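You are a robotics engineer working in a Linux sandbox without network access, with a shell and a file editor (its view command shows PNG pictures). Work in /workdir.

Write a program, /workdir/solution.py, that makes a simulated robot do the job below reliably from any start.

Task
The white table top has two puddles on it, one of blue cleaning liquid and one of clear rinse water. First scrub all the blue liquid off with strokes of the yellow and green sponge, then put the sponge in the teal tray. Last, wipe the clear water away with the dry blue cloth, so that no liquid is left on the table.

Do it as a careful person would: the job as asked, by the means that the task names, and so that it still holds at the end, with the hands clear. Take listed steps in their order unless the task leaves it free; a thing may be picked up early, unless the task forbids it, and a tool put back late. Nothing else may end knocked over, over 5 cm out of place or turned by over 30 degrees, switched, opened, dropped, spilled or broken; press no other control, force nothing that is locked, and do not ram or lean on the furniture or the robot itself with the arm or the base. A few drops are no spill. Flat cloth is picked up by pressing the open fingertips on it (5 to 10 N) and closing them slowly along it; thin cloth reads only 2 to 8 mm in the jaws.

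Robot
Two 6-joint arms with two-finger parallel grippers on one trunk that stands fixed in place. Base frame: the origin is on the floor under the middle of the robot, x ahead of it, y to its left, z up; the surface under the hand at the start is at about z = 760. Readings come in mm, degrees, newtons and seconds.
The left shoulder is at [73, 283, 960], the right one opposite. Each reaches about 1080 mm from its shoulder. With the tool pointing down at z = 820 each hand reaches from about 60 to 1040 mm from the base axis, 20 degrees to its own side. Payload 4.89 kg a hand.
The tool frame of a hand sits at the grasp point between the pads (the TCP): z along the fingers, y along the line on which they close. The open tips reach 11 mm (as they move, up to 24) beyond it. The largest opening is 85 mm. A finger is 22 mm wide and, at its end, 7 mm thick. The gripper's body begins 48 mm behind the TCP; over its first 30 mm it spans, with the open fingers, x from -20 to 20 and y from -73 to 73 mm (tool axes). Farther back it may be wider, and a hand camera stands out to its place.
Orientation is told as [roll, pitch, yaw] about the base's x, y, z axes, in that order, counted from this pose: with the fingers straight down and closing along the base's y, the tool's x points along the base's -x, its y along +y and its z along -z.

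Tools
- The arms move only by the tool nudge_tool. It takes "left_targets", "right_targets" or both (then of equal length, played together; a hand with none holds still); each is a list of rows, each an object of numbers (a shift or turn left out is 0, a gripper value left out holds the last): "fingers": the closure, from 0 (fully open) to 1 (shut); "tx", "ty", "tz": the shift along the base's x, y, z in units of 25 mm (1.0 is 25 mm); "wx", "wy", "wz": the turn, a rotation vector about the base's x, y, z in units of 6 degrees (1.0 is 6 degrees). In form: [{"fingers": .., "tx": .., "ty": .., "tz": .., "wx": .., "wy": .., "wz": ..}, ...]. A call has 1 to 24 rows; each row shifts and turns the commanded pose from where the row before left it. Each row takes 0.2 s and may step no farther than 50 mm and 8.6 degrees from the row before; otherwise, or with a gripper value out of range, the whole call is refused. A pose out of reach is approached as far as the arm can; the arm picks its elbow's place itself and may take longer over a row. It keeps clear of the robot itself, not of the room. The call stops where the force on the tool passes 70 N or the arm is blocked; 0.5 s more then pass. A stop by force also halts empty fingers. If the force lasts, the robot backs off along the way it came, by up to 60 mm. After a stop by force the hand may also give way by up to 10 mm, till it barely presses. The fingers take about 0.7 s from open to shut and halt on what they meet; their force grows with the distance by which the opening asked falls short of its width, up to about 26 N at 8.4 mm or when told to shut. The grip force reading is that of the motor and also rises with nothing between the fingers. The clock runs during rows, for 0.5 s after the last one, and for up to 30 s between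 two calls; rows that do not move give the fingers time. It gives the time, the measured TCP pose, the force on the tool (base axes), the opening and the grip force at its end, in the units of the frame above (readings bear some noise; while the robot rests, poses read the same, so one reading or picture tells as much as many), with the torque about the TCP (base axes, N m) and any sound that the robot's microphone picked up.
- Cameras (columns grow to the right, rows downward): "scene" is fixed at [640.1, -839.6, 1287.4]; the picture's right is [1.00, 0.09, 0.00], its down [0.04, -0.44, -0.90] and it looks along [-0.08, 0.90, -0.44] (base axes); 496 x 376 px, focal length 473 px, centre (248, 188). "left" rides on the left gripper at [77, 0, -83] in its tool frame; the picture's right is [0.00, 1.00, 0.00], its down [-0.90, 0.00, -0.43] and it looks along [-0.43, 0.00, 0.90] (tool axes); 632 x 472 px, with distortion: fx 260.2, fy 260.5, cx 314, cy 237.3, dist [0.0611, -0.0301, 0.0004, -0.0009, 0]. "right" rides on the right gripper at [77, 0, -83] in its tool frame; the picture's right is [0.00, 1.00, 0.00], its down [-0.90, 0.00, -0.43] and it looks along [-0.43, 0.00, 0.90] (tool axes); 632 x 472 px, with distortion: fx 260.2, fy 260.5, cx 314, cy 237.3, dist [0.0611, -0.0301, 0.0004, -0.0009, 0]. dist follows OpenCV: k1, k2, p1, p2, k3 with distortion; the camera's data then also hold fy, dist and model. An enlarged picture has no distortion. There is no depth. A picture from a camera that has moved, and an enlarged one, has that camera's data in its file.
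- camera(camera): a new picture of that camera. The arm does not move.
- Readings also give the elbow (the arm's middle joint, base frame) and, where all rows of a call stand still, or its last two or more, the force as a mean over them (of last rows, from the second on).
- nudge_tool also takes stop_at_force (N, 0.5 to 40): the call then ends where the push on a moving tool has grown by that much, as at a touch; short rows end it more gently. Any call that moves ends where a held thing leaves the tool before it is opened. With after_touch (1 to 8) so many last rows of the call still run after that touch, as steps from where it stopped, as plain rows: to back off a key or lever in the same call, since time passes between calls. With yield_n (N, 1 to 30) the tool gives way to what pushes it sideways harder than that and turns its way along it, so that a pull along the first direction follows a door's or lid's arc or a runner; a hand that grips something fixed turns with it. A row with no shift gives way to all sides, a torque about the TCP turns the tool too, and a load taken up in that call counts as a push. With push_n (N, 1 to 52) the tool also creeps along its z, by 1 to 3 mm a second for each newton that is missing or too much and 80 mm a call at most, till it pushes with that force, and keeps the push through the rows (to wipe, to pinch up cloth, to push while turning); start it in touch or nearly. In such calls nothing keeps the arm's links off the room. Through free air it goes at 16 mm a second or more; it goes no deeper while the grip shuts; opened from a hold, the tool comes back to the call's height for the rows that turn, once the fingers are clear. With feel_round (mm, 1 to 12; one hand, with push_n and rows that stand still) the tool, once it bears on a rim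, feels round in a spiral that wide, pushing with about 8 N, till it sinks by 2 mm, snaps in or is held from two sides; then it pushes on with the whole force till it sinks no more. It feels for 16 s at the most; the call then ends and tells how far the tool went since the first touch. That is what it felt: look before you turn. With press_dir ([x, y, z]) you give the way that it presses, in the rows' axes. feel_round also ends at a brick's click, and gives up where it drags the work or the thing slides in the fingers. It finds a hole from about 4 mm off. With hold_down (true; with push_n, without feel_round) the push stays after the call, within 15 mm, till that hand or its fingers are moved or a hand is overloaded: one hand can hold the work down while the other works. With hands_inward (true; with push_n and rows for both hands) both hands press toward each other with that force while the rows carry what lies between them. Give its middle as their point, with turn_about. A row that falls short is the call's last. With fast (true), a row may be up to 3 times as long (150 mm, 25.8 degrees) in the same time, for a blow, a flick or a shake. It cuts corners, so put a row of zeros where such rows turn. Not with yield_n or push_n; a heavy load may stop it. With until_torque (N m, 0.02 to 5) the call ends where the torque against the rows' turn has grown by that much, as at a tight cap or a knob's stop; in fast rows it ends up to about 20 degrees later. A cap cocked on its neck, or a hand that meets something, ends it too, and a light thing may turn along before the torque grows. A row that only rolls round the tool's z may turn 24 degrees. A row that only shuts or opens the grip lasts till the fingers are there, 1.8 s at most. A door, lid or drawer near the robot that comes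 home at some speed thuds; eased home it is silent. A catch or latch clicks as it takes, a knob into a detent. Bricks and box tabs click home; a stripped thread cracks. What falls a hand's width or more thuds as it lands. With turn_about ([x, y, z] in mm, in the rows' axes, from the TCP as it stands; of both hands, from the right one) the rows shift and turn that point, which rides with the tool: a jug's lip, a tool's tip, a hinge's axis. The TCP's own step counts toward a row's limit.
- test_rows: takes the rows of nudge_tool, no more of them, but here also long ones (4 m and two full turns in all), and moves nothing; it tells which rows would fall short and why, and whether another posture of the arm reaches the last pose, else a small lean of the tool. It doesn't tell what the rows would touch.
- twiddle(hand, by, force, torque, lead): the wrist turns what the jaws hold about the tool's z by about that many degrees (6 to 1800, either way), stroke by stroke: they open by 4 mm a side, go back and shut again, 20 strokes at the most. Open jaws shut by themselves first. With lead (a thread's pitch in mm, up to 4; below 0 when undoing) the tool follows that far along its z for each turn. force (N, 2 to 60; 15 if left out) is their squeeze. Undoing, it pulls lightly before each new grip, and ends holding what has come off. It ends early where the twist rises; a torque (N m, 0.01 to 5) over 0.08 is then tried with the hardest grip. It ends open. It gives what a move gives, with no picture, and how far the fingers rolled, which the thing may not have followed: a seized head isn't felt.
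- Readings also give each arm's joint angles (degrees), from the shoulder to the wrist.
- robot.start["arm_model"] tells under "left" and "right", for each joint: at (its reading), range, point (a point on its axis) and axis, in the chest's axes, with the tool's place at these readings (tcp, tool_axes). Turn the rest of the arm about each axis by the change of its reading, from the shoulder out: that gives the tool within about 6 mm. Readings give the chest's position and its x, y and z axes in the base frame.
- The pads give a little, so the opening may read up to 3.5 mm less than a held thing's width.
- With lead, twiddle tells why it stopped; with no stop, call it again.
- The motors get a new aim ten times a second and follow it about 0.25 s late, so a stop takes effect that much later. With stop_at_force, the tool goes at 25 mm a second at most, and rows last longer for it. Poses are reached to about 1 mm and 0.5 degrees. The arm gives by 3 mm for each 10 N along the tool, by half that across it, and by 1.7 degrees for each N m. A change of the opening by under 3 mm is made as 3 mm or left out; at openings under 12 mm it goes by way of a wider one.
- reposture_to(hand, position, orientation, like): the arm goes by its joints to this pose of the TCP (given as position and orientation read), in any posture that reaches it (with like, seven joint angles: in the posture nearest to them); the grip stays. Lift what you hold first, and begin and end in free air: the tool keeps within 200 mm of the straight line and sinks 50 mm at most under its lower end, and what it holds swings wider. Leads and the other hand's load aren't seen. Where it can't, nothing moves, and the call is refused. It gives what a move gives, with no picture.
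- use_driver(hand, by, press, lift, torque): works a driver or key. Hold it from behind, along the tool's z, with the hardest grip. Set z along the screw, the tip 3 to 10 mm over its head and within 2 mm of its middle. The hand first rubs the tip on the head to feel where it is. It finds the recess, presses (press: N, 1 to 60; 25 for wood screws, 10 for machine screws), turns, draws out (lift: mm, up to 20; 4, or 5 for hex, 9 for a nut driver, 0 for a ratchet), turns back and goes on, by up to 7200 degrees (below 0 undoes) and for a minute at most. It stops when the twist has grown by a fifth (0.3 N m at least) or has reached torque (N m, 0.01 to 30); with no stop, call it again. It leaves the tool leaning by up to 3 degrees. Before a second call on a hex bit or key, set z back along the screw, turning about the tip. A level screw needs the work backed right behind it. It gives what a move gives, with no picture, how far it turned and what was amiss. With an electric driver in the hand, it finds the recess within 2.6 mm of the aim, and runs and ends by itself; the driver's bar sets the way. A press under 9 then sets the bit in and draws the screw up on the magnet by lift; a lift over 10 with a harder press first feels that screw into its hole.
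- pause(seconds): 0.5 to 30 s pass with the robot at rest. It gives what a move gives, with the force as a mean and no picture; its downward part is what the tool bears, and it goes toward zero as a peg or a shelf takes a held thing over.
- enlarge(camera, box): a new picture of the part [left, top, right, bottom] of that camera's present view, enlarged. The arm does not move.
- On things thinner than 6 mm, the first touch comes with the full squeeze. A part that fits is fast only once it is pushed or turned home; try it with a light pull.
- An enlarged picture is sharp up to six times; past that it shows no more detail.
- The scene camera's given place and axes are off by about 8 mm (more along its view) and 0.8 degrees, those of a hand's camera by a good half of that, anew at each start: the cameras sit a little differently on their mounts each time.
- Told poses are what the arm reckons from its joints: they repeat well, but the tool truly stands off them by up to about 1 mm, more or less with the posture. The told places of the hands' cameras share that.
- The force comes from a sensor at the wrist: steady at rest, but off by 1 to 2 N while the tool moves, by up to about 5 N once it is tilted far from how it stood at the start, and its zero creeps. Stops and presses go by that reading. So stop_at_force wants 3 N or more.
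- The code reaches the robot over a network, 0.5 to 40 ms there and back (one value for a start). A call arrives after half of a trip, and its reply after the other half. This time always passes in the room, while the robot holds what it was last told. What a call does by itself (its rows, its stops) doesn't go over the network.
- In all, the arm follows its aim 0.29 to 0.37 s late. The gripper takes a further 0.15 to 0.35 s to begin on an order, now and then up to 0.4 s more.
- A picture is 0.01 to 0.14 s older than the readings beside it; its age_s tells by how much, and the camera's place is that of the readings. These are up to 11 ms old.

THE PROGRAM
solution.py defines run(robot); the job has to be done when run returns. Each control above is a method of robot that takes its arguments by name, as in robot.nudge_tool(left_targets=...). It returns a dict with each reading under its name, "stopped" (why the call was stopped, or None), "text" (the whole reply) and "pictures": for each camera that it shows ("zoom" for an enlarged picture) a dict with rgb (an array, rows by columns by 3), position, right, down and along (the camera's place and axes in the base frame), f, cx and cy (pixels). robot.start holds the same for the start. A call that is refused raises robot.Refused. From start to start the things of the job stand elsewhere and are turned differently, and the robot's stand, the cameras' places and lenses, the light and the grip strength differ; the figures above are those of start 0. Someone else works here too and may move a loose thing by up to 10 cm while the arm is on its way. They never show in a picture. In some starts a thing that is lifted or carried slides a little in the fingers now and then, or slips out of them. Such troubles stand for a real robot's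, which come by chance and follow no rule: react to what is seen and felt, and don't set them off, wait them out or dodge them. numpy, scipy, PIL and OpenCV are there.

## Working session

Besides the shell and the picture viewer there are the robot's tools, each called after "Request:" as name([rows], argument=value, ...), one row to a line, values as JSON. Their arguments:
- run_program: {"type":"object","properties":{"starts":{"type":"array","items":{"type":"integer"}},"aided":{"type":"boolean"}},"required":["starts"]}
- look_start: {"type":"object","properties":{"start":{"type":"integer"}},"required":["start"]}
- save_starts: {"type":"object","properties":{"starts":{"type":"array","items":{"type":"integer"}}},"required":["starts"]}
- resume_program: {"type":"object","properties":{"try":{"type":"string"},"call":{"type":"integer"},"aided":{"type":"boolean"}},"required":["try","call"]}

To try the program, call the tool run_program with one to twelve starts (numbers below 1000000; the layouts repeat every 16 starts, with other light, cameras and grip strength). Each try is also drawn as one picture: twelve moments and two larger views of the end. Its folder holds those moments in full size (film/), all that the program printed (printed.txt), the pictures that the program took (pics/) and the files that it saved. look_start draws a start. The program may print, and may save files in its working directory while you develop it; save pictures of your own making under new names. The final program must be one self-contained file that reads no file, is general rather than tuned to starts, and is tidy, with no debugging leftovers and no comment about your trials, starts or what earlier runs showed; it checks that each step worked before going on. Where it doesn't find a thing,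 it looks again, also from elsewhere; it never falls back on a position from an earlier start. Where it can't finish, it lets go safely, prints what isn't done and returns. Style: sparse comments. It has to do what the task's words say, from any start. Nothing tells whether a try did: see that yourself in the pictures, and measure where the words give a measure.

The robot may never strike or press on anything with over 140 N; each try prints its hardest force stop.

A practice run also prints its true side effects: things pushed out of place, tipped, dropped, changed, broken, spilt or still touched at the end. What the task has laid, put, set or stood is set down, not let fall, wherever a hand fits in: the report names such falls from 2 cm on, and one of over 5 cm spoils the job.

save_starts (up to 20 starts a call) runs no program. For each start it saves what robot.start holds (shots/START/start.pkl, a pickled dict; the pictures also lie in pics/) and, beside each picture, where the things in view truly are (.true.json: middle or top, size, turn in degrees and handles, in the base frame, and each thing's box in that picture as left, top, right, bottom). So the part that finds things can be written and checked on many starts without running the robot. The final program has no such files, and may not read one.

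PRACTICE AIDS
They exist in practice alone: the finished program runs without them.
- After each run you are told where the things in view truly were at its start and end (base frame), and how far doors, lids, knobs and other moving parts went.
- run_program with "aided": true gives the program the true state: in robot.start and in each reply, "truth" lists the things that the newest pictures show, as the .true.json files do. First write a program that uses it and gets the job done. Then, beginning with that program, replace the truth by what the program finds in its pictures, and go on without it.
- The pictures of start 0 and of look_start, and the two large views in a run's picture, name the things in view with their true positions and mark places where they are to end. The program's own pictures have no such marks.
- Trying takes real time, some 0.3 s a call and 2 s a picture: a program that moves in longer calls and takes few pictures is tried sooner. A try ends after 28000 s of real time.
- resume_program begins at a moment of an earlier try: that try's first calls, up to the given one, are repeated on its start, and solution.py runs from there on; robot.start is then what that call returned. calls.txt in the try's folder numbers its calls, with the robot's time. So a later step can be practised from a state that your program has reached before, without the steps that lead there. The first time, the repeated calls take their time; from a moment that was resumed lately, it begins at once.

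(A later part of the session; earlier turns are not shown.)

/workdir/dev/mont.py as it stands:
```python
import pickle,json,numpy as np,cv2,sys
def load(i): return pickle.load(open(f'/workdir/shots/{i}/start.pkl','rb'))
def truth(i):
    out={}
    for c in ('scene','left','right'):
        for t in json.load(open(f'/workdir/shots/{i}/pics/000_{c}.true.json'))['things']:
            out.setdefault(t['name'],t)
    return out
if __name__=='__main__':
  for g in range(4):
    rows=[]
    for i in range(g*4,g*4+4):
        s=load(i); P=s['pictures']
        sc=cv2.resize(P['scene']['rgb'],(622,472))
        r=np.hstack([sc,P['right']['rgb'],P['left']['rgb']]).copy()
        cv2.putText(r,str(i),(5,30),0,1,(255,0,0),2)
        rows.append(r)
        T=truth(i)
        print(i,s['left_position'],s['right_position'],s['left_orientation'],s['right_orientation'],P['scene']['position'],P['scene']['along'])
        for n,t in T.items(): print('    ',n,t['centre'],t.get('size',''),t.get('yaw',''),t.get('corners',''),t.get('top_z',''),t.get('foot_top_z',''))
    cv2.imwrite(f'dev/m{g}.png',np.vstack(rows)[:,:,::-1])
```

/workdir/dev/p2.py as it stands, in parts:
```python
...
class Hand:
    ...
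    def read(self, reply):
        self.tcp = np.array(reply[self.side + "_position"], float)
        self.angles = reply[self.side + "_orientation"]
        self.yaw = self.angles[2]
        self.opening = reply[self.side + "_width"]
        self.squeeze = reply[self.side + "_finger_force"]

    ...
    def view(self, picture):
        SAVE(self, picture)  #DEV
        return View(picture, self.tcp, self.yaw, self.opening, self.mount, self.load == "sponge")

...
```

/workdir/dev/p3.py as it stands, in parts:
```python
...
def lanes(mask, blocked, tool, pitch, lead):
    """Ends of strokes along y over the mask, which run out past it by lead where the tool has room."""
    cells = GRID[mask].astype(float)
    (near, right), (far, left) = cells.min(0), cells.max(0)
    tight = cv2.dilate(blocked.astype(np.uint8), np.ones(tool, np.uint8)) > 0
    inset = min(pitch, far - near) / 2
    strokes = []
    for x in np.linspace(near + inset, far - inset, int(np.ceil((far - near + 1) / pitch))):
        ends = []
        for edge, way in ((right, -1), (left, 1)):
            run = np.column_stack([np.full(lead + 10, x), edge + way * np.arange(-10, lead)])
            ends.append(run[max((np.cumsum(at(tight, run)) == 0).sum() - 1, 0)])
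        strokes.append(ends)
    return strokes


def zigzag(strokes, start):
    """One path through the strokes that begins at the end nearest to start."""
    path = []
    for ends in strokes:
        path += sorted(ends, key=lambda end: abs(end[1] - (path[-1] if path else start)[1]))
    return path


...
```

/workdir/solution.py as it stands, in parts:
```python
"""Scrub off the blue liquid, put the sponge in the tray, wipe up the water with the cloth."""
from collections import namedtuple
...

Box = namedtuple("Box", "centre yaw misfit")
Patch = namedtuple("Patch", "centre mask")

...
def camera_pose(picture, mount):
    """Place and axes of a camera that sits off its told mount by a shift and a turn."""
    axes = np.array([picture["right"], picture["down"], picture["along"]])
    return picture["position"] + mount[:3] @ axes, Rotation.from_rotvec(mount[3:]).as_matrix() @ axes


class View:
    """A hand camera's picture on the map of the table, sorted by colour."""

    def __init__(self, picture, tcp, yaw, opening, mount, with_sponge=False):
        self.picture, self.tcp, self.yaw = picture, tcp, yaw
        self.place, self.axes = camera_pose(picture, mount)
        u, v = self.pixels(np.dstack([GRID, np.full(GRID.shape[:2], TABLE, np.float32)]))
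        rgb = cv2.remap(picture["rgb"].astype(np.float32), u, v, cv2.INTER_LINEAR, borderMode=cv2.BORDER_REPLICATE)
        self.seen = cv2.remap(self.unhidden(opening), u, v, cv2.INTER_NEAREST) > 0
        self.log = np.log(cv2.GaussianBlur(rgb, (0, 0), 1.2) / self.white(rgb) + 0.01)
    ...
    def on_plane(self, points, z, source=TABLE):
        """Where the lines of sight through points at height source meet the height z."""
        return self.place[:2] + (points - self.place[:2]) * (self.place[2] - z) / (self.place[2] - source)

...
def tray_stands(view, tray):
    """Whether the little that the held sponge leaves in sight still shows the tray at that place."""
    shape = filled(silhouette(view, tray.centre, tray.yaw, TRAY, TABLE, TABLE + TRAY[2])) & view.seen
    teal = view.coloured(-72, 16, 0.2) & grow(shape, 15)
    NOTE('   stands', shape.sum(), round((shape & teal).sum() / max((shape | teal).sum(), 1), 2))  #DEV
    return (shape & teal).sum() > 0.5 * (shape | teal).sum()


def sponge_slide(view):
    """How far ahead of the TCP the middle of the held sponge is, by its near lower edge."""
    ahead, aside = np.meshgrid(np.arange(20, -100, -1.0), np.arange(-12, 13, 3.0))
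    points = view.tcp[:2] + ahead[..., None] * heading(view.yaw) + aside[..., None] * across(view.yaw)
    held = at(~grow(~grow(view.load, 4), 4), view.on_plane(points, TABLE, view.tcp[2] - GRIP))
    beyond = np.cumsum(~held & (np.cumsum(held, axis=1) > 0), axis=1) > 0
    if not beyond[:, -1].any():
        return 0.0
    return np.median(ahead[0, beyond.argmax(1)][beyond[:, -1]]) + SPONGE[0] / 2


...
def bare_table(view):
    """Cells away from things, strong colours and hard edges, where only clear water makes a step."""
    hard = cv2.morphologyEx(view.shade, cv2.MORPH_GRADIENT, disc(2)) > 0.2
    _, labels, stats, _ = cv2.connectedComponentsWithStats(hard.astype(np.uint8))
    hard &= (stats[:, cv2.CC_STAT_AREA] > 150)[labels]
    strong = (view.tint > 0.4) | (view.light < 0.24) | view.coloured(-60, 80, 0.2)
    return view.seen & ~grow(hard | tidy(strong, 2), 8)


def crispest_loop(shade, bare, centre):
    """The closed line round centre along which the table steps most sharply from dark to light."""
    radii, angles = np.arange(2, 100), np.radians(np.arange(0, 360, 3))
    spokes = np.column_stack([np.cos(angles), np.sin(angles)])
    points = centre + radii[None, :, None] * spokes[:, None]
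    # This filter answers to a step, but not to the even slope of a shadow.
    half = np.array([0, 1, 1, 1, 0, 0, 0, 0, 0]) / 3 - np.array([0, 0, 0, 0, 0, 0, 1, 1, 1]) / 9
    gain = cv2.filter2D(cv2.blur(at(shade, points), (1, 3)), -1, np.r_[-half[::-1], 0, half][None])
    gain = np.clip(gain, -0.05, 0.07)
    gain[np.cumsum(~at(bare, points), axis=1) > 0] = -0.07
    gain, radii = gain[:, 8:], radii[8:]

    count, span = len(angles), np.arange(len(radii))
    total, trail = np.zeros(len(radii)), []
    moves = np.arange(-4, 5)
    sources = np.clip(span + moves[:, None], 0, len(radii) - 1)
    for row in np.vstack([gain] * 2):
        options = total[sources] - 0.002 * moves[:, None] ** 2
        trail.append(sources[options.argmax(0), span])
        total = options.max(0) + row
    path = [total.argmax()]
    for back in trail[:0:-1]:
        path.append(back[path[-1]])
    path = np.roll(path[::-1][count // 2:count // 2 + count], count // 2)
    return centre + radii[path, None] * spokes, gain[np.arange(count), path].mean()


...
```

View /workdir/dev/t.png

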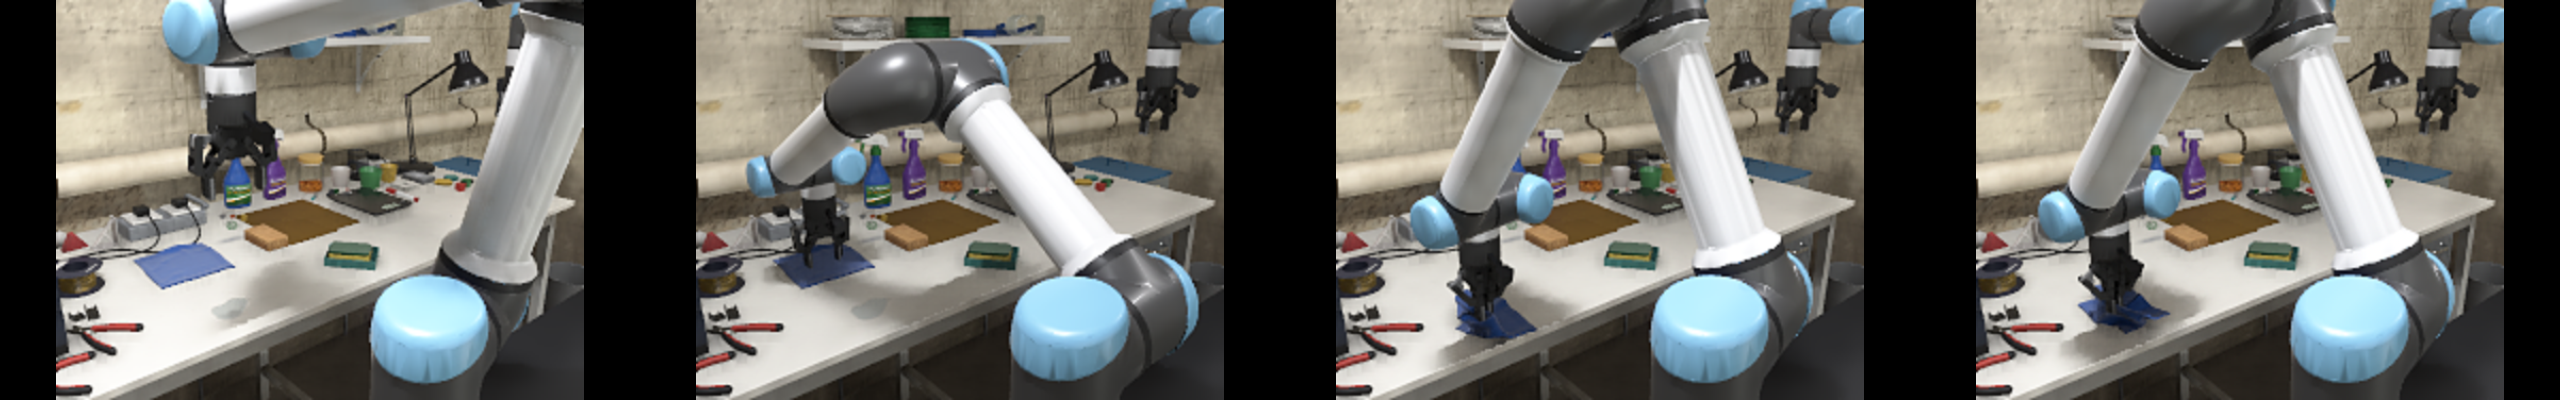

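```bash
cd /workdir/dev; cat > p1.py <<'EOF'
"""Scrub off the blue liquid, put the sponge in the tray, wipe up the water with the cloth."""
from collections import namedtuple

import cv2
import numpy as np
from scipy.optimize import least_squares
from scipy.spatial import cKDTree
from scipy.spatial.transform import Rotation

TABLE = 760.0
SPONGE = (94.0, 66.0, 32.0)
SCOURER = (90.0, 62.0, 6.0)
TRAY = (120.0, 90.0, 22.0)
REACH = 905.0
# Heights of the TCP when it grips the sponge, carries it, and draws the cloth along.
GRIP, CARRY, DRAG = TABLE + 34, TABLE + 78, TABLE + 52

# Pictures are laid flat on a map of the table: rows along x, columns along y, 1 mm a cell.
ORIGIN = np.array([380, -750])
GRID = np.dstack(np.mgrid[0:720, 0:1500]).astype(np.float32) + ORIGIN.astype(np.float32)

Shot = namedtuple("Shot", "picture tcp yaw opening load")
Box = namedtuple("Box", "centre yaw misfit")
Patch = namedtuple("Patch", "centre mask")
DBG = []  #DEV
def NOTE(*a): print(*a)  #DEV


def heading(yaw):
    return np.array([np.cos(np.radians(yaw)), np.sin(np.radians(yaw))])


def across(yaw):
    return heading(yaw + 90)


def half_turn(yaw):
    return (yaw + 90) % 180 - 90


def corners(centre, yaw, size):
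    signs = np.array([[1, 1], [1, -1], [-1, -1], [-1, 1]]) / 2
    return centre + signs * size[:2] @ np.array([heading(yaw), across(yaw)])


def matches(box, centre, yaw, distance, angle):
    return bool(box) and np.linalg.norm(box.centre - centre) < distance and abs(half_turn(box.yaw - yaw)) < angle


def lies_in(sponge, tray):
    reach = (corners(sponge.centre, sponge.yaw, SPONGE) - tray.centre) @ np.array([heading(tray.yaw), across(tray.yaw)]).T
    return (np.abs(reach) < np.array(TRAY[:2]) / 2 + 1).all()


def disc(radius):
    return cv2.getStructuringElement(cv2.MORPH_ELLIPSE, (2 * radius + 1,) * 2)


def grow(mask, radius):
    return cv2.dilate(mask.astype(np.uint8), disc(radius)) > 0


def shrink(mask, radius):
    return ~grow(~mask, radius)


def tidy(mask, radius):
    return grow(shrink(mask, radius), radius)


def mend(mask, radius):
    return shrink(grow(mask, radius), radius)


def overlap(one, other):
    return (one & other).sum() / max((one | other).sum(), 1)


def blobs(mask, least, most=np.inf, count=6):
    _, labels, stats, _ = cv2.connectedComponentsWithStats(mask.astype(np.uint8))
    areas = stats[:, cv2.CC_STAT_AREA]
    return [labels == i for i in [i for i in np.argsort(-areas) if i and least <= areas[i] <= most][:count]]


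def without_specks(mask, least):
    _, labels, stats, _ = cv2.connectedComponentsWithStats(mask.astype(np.uint8))
    return mask & (stats[:, cv2.CC_STAT_AREA] >= least)[labels]


def outline(mask):
    found, _ = cv2.findContours(mask.astype(np.uint8), cv2.RETR_EXTERNAL, cv2.CHAIN_APPROX_NONE)
    return max(found, key=len)[:, 0, ::-1] + ORIGIN


def filled(polygon):
    cells = np.round(polygon - ORIGIN)[:, ::-1].astype(np.int32)
    return cv2.fillPoly(np.zeros(GRID.shape[:2], np.uint8), [cells], 1) > 0


def hull_of(mask):
    return filled(cv2.convexHull(outline(mask).astype(np.int32))[:, 0])


def at(layer, points):
    cells = np.clip(np.round(points - ORIGIN).astype(int), 0, np.array(layer.shape[:2]) - 1)
    return layer[cells[..., 0], cells[..., 1]]


def bounds(mask):
    cells = GRID[mask].astype(float)
    return cells.min(0), cells.max(0)


def patch(mask):
    return Patch(GRID[mask].mean(0, dtype=float), mask)


def camera_pose(picture, mount):
    """Place and axes of a camera that sits off its told mount by a shift and a turn."""
    axes = np.array([picture["right"], picture["down"], picture["along"]])
    return picture["position"] + mount[:3] @ axes, Rotation.from_rotvec(mount[3:]).as_matrix() @ axes


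class View:
    """A hand camera's picture on the map of the table, sorted by colour."""

    def __init__(self, shot, mount):
        self.shot, self.tcp, self.yaw = shot, shot.tcp, shot.yaw
        self.place, self.axes = camera_pose(shot.picture, mount)
        u, v = self.pixels(np.dstack([GRID, np.full(GRID.shape[:2], TABLE, np.float32)]))
        self.seen = cv2.remap(self.unhidden(), u, v, cv2.INTER_NEAREST) > 0
        rgb = cv2.remap(shot.picture["rgb"].astype(np.float32), u, v, cv2.INTER_LINEAR, borderMode=cv2.BORDER_REPLICATE)
        red, green, blue = np.log(cv2.GaussianBlur(rgb, (0, 0), 1.2) / self.white(rgb) + 0.01).transpose(2, 0, 1)
        self.light = np.exp(green)
        self.warmth = red - green
        self.shade = 0.6 * red + 0.3 * green + 0.1 * blue
        self.tint = np.hypot(green - red, blue - green)
        self.hue = np.degrees(np.arctan2(blue - green, green - red))
        if shot.load == "sponge":
            self.load = tidy(self.coloured(-115, -24, 0.3), 3)
            self.seen &= ~grow(self.load, 5)

    def pixels(self, points):
        pic = self.shot.picture
        ray = (points - self.place.astype(np.float32)) @ self.axes.T.astype(np.float32)
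        depth = np.maximum(ray[..., 2], 1)
        x, y = np.clip(ray[..., 0] / depth, -3, 3), np.clip(ray[..., 1] / depth, -3, 3)
        k1, k2, p1, p2, k3 = map(float, pic.get("dist", np.zeros(5)))
        r2 = np.minimum(x * x + y * y, 2.6)
        gain = 1 + r2 * (k1 + r2 * (k2 + r2 * k3))
        u = pic["f"] * (x * gain + 2 * p1 * x * y + p2 * (r2 + 2 * x * x)) + pic["cx"]
        v = pic.get("fy", pic["f"]) * (y * gain + p1 * (r2 + 2 * y * y) + 2 * p2 * x * y) + pic["cy"]
        return u.astype(np.float32), v.astype(np.float32)

    def unhidden(self):
        """The pixels that the gripper leaves free."""
        free = np.zeros(self.shot.picture["rgb"].shape[:2], np.uint8)
        free[2:-2, 2:-2] = 1
        gap, tip = self.shot.opening / 2, 30 - self.shot.opening * 0.14
        finger = [(gap - 5, -tip), (gap + 14, -tip), (gap - 8, 25), (gap + 38, 25), (gap - 25, 48), (80, 48)]
        body = [(-80, 42), (80, 42), (-80, 70), (80, 70)]
        for part in (finger, [(-y, z) for y, z in finger], body):
            points = [self.tcp + np.r_[x * heading(self.yaw) + y * across(self.yaw), z]
                      for y, z in part for x in (-18, 18)]
            hull = cv2.convexHull(np.column_stack(self.pixels(np.array(points))).astype(np.int32))
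            cv2.fillConvexPoly(free, hull, 0)
        return free

    def white(self, rgb):
        cells = rgb[::4, ::4][self.seen[::4, ::4]]
        cells = cells[cells.min(1) > 0.6 * cells.max(1)]
        unclipped = cells[cells.max(1) < 250]
        cells = unclipped if len(unclipped) > 0.1 * len(cells) else cells
        if len(cells) < 50:
            return np.full(3, 200, np.float32)
        level = cells.mean(1)
        low, high = np.percentile(level, [60, 95])
        return np.median(cells[(level >= low) & (level <= high)], 0)

    def coloured(self, first, last, tint):
        return self.seen & (self.hue > first) & (self.hue <= last) & (self.tint > tint)

    def green(self):
        return self.coloured(-72, -24, 0.3)

    def yellow(self):
        return self.coloured(-110, -72, 0.5) & (self.warmth < 0.24)

    def teal(self):
        return self.coloured(-27, 16, 0.2)

    def cloth_blue(self):
        return self.coloured(42, 80, 0.42)

    def liquid_blue(self):
        mask = self.coloured(12, 55, 0.13) & (self.tint < 0.45) & (self.light > 0.2)
        return mask & ~grow(tidy(self.teal() | self.cloth_blue(), 2), 4)

    def things(self):
        return tidy(self.seen & ((self.tint > 0.45) | (self.light < 0.2)) | self.teal(), 2)

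    def on_plane(self, points, z, source=TABLE):
        """Where the lines of sight through points at height source meet the height z."""
        return self.place[:2] + (points - self.place[:2]) * (self.place[2] - z) / (self.place[2] - source)

    def silhouette(self, centre, yaw, size, top):
        points = np.vstack([self.on_plane(corners(centre, yaw, size), TABLE, z) for z in (top - size[2], top)])
        return points[cv2.convexHull(points.astype(np.float32), returnPoints=False)[:, 0]]

    def whole(self, mask):
        return not (grow(mask, 4) & ~self.seen).any()


def fit_box(view, blob, size, top, share):
    """Pose of the upright box whose silhouette best matches the blob; that share of it must be in sight."""
    blob = hull_of(blob) & view.seen
    edge = outline(blob)
    edge = edge[at(shrink(view.seen, 3), edge)][::3]
    if len(edge) < 30:
        return None

    def gaps(pose):
        hull = view.silhouette(pose[:2], pose[2], size, top)
        side = np.roll(hull, -1, 0) - hull
        normal = np.column_stack([side[:, 1], -side[:, 0]]) / np.linalg.norm(side, axis=1, keepdims=True)
        return np.r_[(edge @ normal.T - (hull * normal).sum(1)).max(1) - pose[3], pose[3]]

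    middle = view.on_plane(patch(blob).centre, top - size[2] / 2)
    best = min((least_squares(gaps, [*middle, yaw, 0], loss="soft_l1", max_nfev=40) for yaw in (0, 45, 90, 135)),
               key=lambda fit: fit.cost)
    shape = filled(view.silhouette(best.x[:2], best.x[2], size, top))
    misfit, shown = np.abs(best.fun).mean(), (shape & view.seen).sum()
    DBG.append(('box', best.x.round(1), round(misfit, 2), round(shown / shape.sum(), 2), round(blob.sum() / max(shown, 1), 2)))  #DEV
    if misfit > 3.5 or abs(best.x[3]) > 6 or shown < share * shape.sum() or blob.sum() < 0.7 * shown:
        return None
    return Box(best.x[:2], half_turn(best.x[2]), misfit)


def best_box(view, masks, size, top, share=0.7):
    footprint = size[0] * size[1]
    fits = [fit_box(view, blob, size, top, share)
            for mask in masks for blob in blobs(mask, 0.3 * share * footprint, 4 * footprint, 3)]
    return min(filter(None, fits), key=lambda box: box.misfit, default=None)


def find_sponge(view, near=None):
    """Only a close fit counts, except near where the sponge is expected: there it may lie askew."""
    green, top = tidy(view.green(), 3), TABLE + SPONGE[2]
    # The dark gap between sponge and tray looks green too.
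    lit = [tidy(blob & (view.light > 0.7 * np.median(view.light[blob])), 4) for blob in blobs(green, 1500, count=2)]
    for masks, size in (([green, *lit], SCOURER), ([tidy(green | view.yellow(), 3)], SPONGE)):
        box = best_box(view, masks, size, top)
        if box and (box.misfit < 1.2 or near is not None and np.linalg.norm(box.centre - near) < 130):
            return box
    return None


def find_tray(view, share=0.7):
    return best_box(view, [mend(tidy(view.teal(), 1), 5)], TRAY, TABLE + TRAY[2], share)


def tray_stands(view, tray):
    """Whether the little that the held sponge leaves in sight still shows the tray at that place."""
    shape = filled(view.silhouette(tray.centre, tray.yaw, TRAY, TABLE + TRAY[2])) & view.seen
    NOTE('   stands', shape.sum(), overlap(shape, view.coloured(-72, 16, 0.2) & grow(shape, 15)))  #DEV
    return overlap(shape, view.coloured(-72, 16, 0.2) & grow(shape, 15)) > 0.45


def sponge_slide(view):
    """How far ahead of the TCP the middle of the held sponge is, by its near lower edge."""
    ahead, aside = np.meshgrid(np.arange(20, -100, -1.0), np.arange(-12, 13, 3.0))
    points = view.tcp[:2] + ahead[..., None] * heading(view.yaw) + aside[..., None] * across(view.yaw)
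    held = at(mend(view.load, 4), view.on_plane(points, TABLE, view.tcp[2] - GRIP + TABLE))
    beyond = np.cumsum(~held & (np.cumsum(held, axis=1) > 0), axis=1) > 0
    ends = ahead[0, beyond.argmax(1)][beyond[:, -1]]
    return np.median(ends) + 1 + SPONGE[0] / 2 if len(ends) else 0.0


def on_white(view, blob):
    ring = grow(blob, 12) & ~grow(blob, 6) & view.seen
    return (ring.any() and view.things()[ring].mean() < 0.45
            and np.median(view.light[ring]) > max(0.33, 1.08 * np.median(view.light[blob])))


def find_blue(view):
    for blob in blobs(tidy(view.liquid_blue(), 3), 1200, 40000):
        if np.median(view.tint[blob]) > 0.18 and on_white(view, blob):
            return patch(blob)
    return None


def find_cloth(view):
    for blob in blobs(tidy(view.cloth_blue(), 3), 4000, 50000):
        if on_white(view, blob) and not blob[-1].any():
            return patch(filled(outline(blob)))
    return None


def bare_table(view):
    """Cells away from things, strong colours and hard edges, where only clear water makes a step."""
    hard = without_specks(cv2.morphologyEx(view.shade, cv2.MORPH_GRADIENT, disc(2)) > 0.2, 150)
    strong = (view.tint > 0.4) | (view.light < 0.24) | view.coloured(-60, 80, 0.2)
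    return view.seen & ~grow(hard | tidy(strong, 2), 8)


def crispest_loop(shade, bare, centre):
    """The closed line round centre along which the table steps most sharply from dark to light."""
    radii, angles = np.arange(2, 100), np.radians(np.arange(0, 360, 3))
    spokes = np.column_stack([np.cos(angles), np.sin(angles)])
    points = centre + radii[None, :, None] * spokes[:, None]
    # This filter answers to a step, but not to the even slope of a shadow.
    half = np.array([0, 1, 1, 1, 0, 0, 0, 0, 0]) / 3 - np.array([0, 0, 0, 0, 0, 0, 1, 1, 1]) / 9
    gain = cv2.filter2D(cv2.blur(at(shade, points), (1, 3)), -1, np.r_[-half[::-1], 0, half][None])
    gain = np.clip(gain, -0.05, 0.07)
    gain[np.cumsum(~at(bare, points), axis=1) > 0] = -0.07
    gain, radii = gain[:, 8:], radii[8:]

    count, span = len(angles), np.arange(len(radii))
    total, trail = np.zeros(len(radii)), []
    moves = np.arange(-4, 5)
    sources = np.clip(span + moves[:, None], 0, len(radii) - 1)
    for row in np.vstack([gain] * 2):
        options = total[sources] - 0.002 * moves[:, None] ** 2
        trail.append(sources[options.argmax(0), span])
        total = options.max(0) + row
    path = [total.argmax()]
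    for back in trail[:0:-1]:
        path.append(back[path[-1]])
    path = np.roll(path[::-1][count // 2:count // 2 + count], count // 2)
    return centre + radii[path, None] * spokes, gain[np.arange(count), path].mean()


def find_water(view):
    """Water is a little darker and cooler than the open table round it, and has a crisp edge."""
    bare = bare_table(view)
    weight = bare[::4, ::4].astype(np.float32)
    room = cv2.distanceTransform(np.pad(weight, 1).astype(np.uint8), cv2.DIST_L2, 3)[1:-1, 1:-1] > 7

    def smooth(layer, sigma):
        return cv2.GaussianBlur(layer * weight, (0, 0), sigma) / (cv2.GaussianBlur(weight, (0, 0), sigma) + 1e-6)

    seeds = []
    for layer in (-view.shade, -view.warmth):
        layer = cv2.blur(layer, (4, 4))[::4, ::4]
        bump = np.where(room, smooth(layer, 4) - smooth(layer, 9), -1).astype(np.float32)
        peaks = (bump == cv2.dilate(bump, disc(6))) & (bump > 0)
        seeds += list(GRID[::4, ::4][peaks][np.argsort(-bump[peaks])[:10]])
    loops = sorted((crispest_loop(view.shade, bare, seed) for seed in seeds), key=lambda loop: -loop[1])[:6]
    loops = [crispest_loop(view.shade, bare, patch(filled(line)).centre) for line, _ in loops]
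    for line, crispness in sorted(loops, key=lambda loop: -loop[1]):
        blob = filled(line)
        if crispness < 0.032 or blob.sum() < 2000:
            continue
        inner, outer = shrink(blob, 2) & ~shrink(blob, 9), grow(blob, 9) & ~grow(blob, 2)
        around = grow(blob, 25) & ~blob & view.seen
        DBG.append((crispness, blob.sum(), patch(blob).centre, view.warmth[inner].mean() - view.warmth[outer].mean(), bare[around].mean()))  #DEV
        if view.warmth[inner].mean() < view.warmth[outer].mean() - 0.004 and bare[around].mean() > 0.7:
            return patch(blob)
    return None


def blue_left(view, region):
    return without_specks(tidy(view.liquid_blue() & (view.tint > 0.15), 1) & region, 8)


def water_left(view, region):
    def below_median(layer, gain):
        level = np.clip(layer * gain + 160, 0, 255).astype(np.uint8)
        return (cv2.medianBlur(level, 81).astype(np.float32) - level) / gain

    darker = below_median(view.shade, 120) > 0.05
    cooler = below_median(cv2.GaussianBlur(view.warmth, (0, 0), 2), 600) > 0.012
    table = shrink(bare_table(view), 6) & region
    return without_specks(tidy(darker & cooler & table, 1), 30)


def fit_mount(pictures, shapes):
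    """The camera's offset on its mount that makes the pictures agree on the outline of one flat shape."""
    spread = np.r_[[4.0] * 3, [np.radians(0.45)] * 3]
    told = [camera_pose(picture, np.zeros(6)) for picture in pictures]
    rays = [(np.column_stack([line, np.full(len(line), TABLE)]) - place) @ axes.T
            for (place, axes), line in zip(told, shapes)]

    def disagreement(scaled):
        lines = []
        for picture, ray in zip(pictures, rays):
            place, axes = camera_pose(picture, scaled * spread)
            way = ray @ axes
            lines.append(place[:2] + way[:, :2] * (TABLE - place[2]) / way[:, 2:])
        gaps = []
        for i, line in enumerate(lines):
            tree = cKDTree(line)
            along = np.roll(line, -4, 0) - np.roll(line, 4, 0)
            normal = along[:, ::-1] * [1, -1] / (np.linalg.norm(along, axis=1, keepdims=True) + 1e-6)
            for other in lines[:i]:
                near = tree.query(other[::6])[1]
                gaps.append(((other[::6] - line[near]) * normal[near]).sum(1))
        return np.r_[np.concatenate(gaps), scaled]

    fit = least_squares(disagreement, np.zeros(6), loss="soft_l1", f_scale=0.7, max_nfev=60)
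    NOTE('mount', len(pictures), fit.x.round(2), np.median(np.abs(fit.fun)))  #DEV
    return fit.x * spread if np.median(np.abs(fit.fun)) < 1.2 else np.zeros(6)


def lanes(mask, blocked, tool, pitch, lead):
    """Ends of strokes along y over the mask, which run out past it by lead where the tool has room."""
    (near, right), (far, left) = bounds(mask)
    tight = cv2.dilate(blocked.astype(np.uint8), np.ones(tool, np.uint8)) > 0
    inset = min(pitch, far - near) / 2
    strokes = []
    for x in np.linspace(near + inset, far - inset, int(np.ceil((far - near + 1) / pitch))):
        ends = []
        for edge, way in ((right, -1), (left, 1)):
            run = np.column_stack([np.full(lead + 10, x), edge + way * np.arange(-10, lead)])
            ends.append(run[max((np.cumsum(at(tight, run)) == 0).sum() - 1, 0)])
        strokes.append(ends)
    return strokes


def zigzag(strokes, start):
    """One path through the strokes that begins at the end nearest to start."""
    path = []
    for ends in strokes:
        last = path[-1] if path else start
        path += sorted(ends, key=lambda end: abs(end[1] - last[1]))
    return path
EOF
cat > t3.py <<'EOF'
from mont import *
from p1 import *
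import p1,glob,time
def mk(s,c): return View(Shot(s['pictures'][c],np.array(s[c+'_position']),s[c+'_orientation'][2],s[c+'_width'],None),np.zeros(6))
def syaw(t):
    c=np.array(t['corners'])[:,:2]; e=max([c[1]-c[0],c[2]-c[1]],key=np.linalg.norm); return np.degrees(np.arctan2(e[1],e[0]))
def lv(d,n,mount=None):
    r=pickle.load(open(f'{d}/v{n:02d}.pkl','rb'))
    return View(Shot(r['picture'],r['tcp'],r['yaw'],r['opening'],r['load']),r['mount'] if mount is None else mount)
def flat(v):
    u,w=v.pixels(np.dstack([GRID,np.full(GRID.shape[:2],TABLE,np.float32)])); return cv2.remap(v.shot.picture['rgb'],u,w,cv2.INTER_LINEAR)
def paint(v):
    im=flat(v); im[~v.seen]//=3; m=im//2
    for k,c in ((v.green(),(0,255,0)),(v.yellow(),(255,255,0)),(v.teal(),(0,255,255)),(v.cloth_blue(),(0,0,255)),(v.liquid_blue(),(255,0,255))): m[k]=c
    return im,m
def views(pat=('008_*','011_*','009_start[24]'),load=None):
    for d in sorted(sum((glob.glob('../runs/'+p) for p in pat),[])):
        i=int(d.split('start')[1])
        for f in sorted(glob.glob(d+'/v*.pkl')):
            try: r=pickle.load(open(f,'rb'))
            except Exception: continue
            if r['load']==load: yield i%16,d,int(f.split('/v')[-1][:-4]),r
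EOF
cat > t4.py <<'EOF'
from t3 import *
# water detectors on saved views
miss=0;n_ok=0
for i,d,n,r in views():
    if r['side']!='left' or n<3: continue
    c=np.array(truth(i)['microfibre cloth']['centre'][:2])-[898,325]+[650,348]
    v=lv(d,n); wet=r['by'][2]!='dry_table'; p1.DBG.clear(); f=find_water(v)
    vis=at(v.seen,c+np.array([[40,50],[40,-50],[-40,50],[-40,-50]])).all()
    if f and (not wet or np.linalg.norm(f.centre-c)>25): print('FALSE',d[8:],n,np.round(np.hstack(p1.DBG[-1]),3))
    elif f: n_ok+=1
    elif wet and vis: print('miss',d[8:],n,r['tcp'].round(),[np.round(np.hstack(k),3).tolist() for k in p1.DBG[:1]])
    if vis:
        w=water_left(v,grow(filled(corners(c,0,(65,85))),90)).sum()
        if wet and w<300 or not wet: print('   left',d[8:],n,'wet' if wet else 'dry',w)
print(n_ok)
EOF
python3 t4.py
```

```text
   left 008_start22 8 wet 62
FALSE 008_start28 10 [ 3.70000e-02  2.03200e+03  1.07244e+03  2.02241e+02 -1.50000e-02
  9.29000e-01]
miss 008_start38 8 [ 580.  250. 1020.] []
miss 008_start6 8 [ 580.  250. 1020.] [[0.05, 4344.0, 550.699, 348.219, -0.003, 1.0]]
   left 008_start6 8 wet 45
   left 008_start62 9 wet 255
FALSE 008_start62 10 [ 4.600000e-02  2.119000e+03  1.072792e+03  1.909440e+02 -1.200000e-02
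  9.530000e-01]
   left 009_start2 26 dry 0
   left 009_start2 27 dry 0
   left 009_start4 26 dry 0
   left 009_start4 27 dry 0
   left 011_start0 19 wet 161
miss 011_start0 20 [ 500.  331. 1020.] [[0.041, 2597.0, 580.494, 254.758, 0.007, 0.672]]
   left 011_start0 20 wet 0
miss 011_start0 21 [ 620.   59. 1020.] []
   left 011_start0 21 wet 0
   left 011_start0 26 dry 0
FALSE 011_start10 21 [ 4.500000e-02  2.400000e+03  1.070513e+03  2.585200e+02 -1.300000e-02
  7.110000e-01]
   left 011_start10 24 dry 0
miss 011_start11 20 [ 501.  330. 1020.] []
   left 011_start11 25 dry 0
   left 011_start6 19 wet 0
   left 011_start6 24 dry 0
FALSE 011_start7 23 [ 4.600000e-02  2.185000e+03  1.074762e+03  2.391730e+02 -2.100000e-02
  8.720000e-01]
   left 011_start7 24 dry 0
28
```

```bash
cd /workdir/dev; cat > g9.py <<'EOF'
from t3 import *
import sys
cols=[]
for a in sys.argv[1:]:
    d,n=a.split(':'); i=int(d.split('start')[1])%16
    c=np.array(truth(i)['microfibre cloth']['centre'][:2])-[898,325]+[650,348]
    v=lv('../runs/'+d,int(n)); k=(c-ORIGIN).astype(int); cr=lambda z: z[k[0]-100:k[0]+100,k[1]-100:k[1]+100]
    im=cr(flat(v)); print(a,'in',im[95:105,95:105].mean((0,1)).round(),'out',im[95:105,155:165].mean((0,1)).round(),im[45:55,95:105].mean((0,1)).round())
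    g=lambda z,s: np.repeat(np.clip((cr(z)-np.median(cr(z)))*s+128,0,255).astype('u1')[...,None],3,2)
    b=im.copy(); b[~cr(bare_table(v))]//=2
    cols.append(np.vstack([b,g(v.shade,500),g(cv2.GaussianBlur(v.warmth,(0,0),2),2500)]))
cv2.imwrite('t.png',np.hstack(cols)[:,:,::-1])
EOF
python3 g9.py 008_start38:8 008_start6:8 008_start22:8 011_start0:19 011_start0:20 011_start0:21 011_start11:20 011_start10:19
```

```text
008_start38:8 in [241. 247. 241.] out [255. 255. 255.] [254. 254. 254.]
008_start6:8 in [228. 228. 207.] out [253. 252. 235.] [254. 254. 249.]
008_start22:8 in [218. 213. 196.] out [244. 238. 223.] [249. 245. 235.]
011_start0:19 in [220. 216. 197.] out [250. 244. 226.] [251. 246. 230.]
011_start0:20 in [234. 230. 210.] out [253. 254. 236.] [254. 254. 242.]
011_start0:21 in [248. 244. 222.] out [254. 253. 252.] [254. 254. 254.]
011_start11:20 in [81. 78. 68.] out [101.  94.  81.] [91. 84. 71.]
011_start10:19 in [177. 188. 188.] out [213. 218. 217.] [220. 225. 224.]
```

View /workdir/dev/t.png

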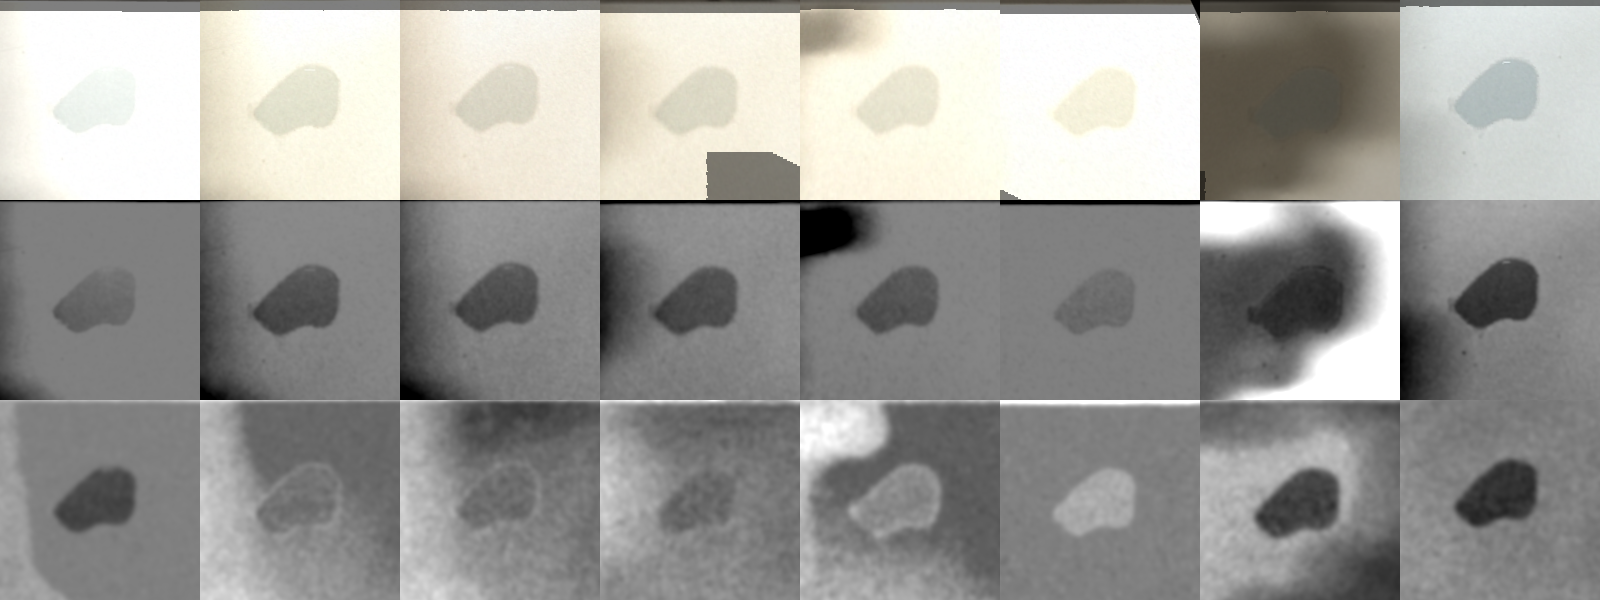

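```bash
cd /workdir/dev; python3 - <<'EOF'
s=open('p1.py').read()
a=s.index("    for line, crispness in sorted(loops"); b=s.index("def blue_left")
s=s[:a]+'''    for line, crispness in sorted(loops, key=lambda loop: -loop[1]):
        blob = filled(line)
        if blob.sum() < 2000 or line[:, 0].max() > 1000:
            continue
        inner, outer = shrink(blob, 2) & ~shrink(blob, 9), grow(blob, 9) & ~grow(blob, 2)
        coolness = np.clip(view.warmth[outer].mean() - view.warmth[inner].mean(), -0.005, 0.03)
        DBG.append((crispness + 0.7 * coolness, crispness, blob.sum(), patch(blob).centre, bare[grow(blob, 25) & ~blob].mean()))  #DEV
        if crispness + 0.7 * coolness > 0.035 and bare[grow(blob, 25) & ~blob].mean() > 0.7:
            return patch(blob)
    return None


'''+s[b:]
open('p1.py','w').write(s)
EOF
python3 t4.py | grep -v left; python3 g9.py 011_start0:26 011_start6:24 011_start11:25 011_start7:24 011_start10:24 009_start2:26 009_start4:26 009_start4:27
```

```text
miss 011_start0 21 [ 620.   59. 1020.] [[0.021, 0.021, 2107.0, 504.003, -239.826, 0.851]]
32
011_start0:26 in [194. 184. 164.] out [232. 224. 205.] [205. 195. 174.]
011_start6:24 in [210. 202. 181.] out [242. 238. 220.] [224. 217. 195.]
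011_start11:25 in [112. 106.  93.] out [147. 140. 125.] [121. 115. 101.]
011_start7:24 in [164. 151. 130.] out [201. 188. 162.] [188. 173. 149.]
011_start10:24 in [155. 158. 153.] out [198. 202. 199.] [187. 190. 186.]
009_start2:26 in [171. 175. 168.] out [210. 216. 210.] [191. 196. 188.]
009_start4:26 in [170. 164. 160.] out [201. 196. 192.] [198. 191. 188.]
009_start4:27 in [118. 111. 103.] out [165. 159. 154.] [181. 174. 170.]
```

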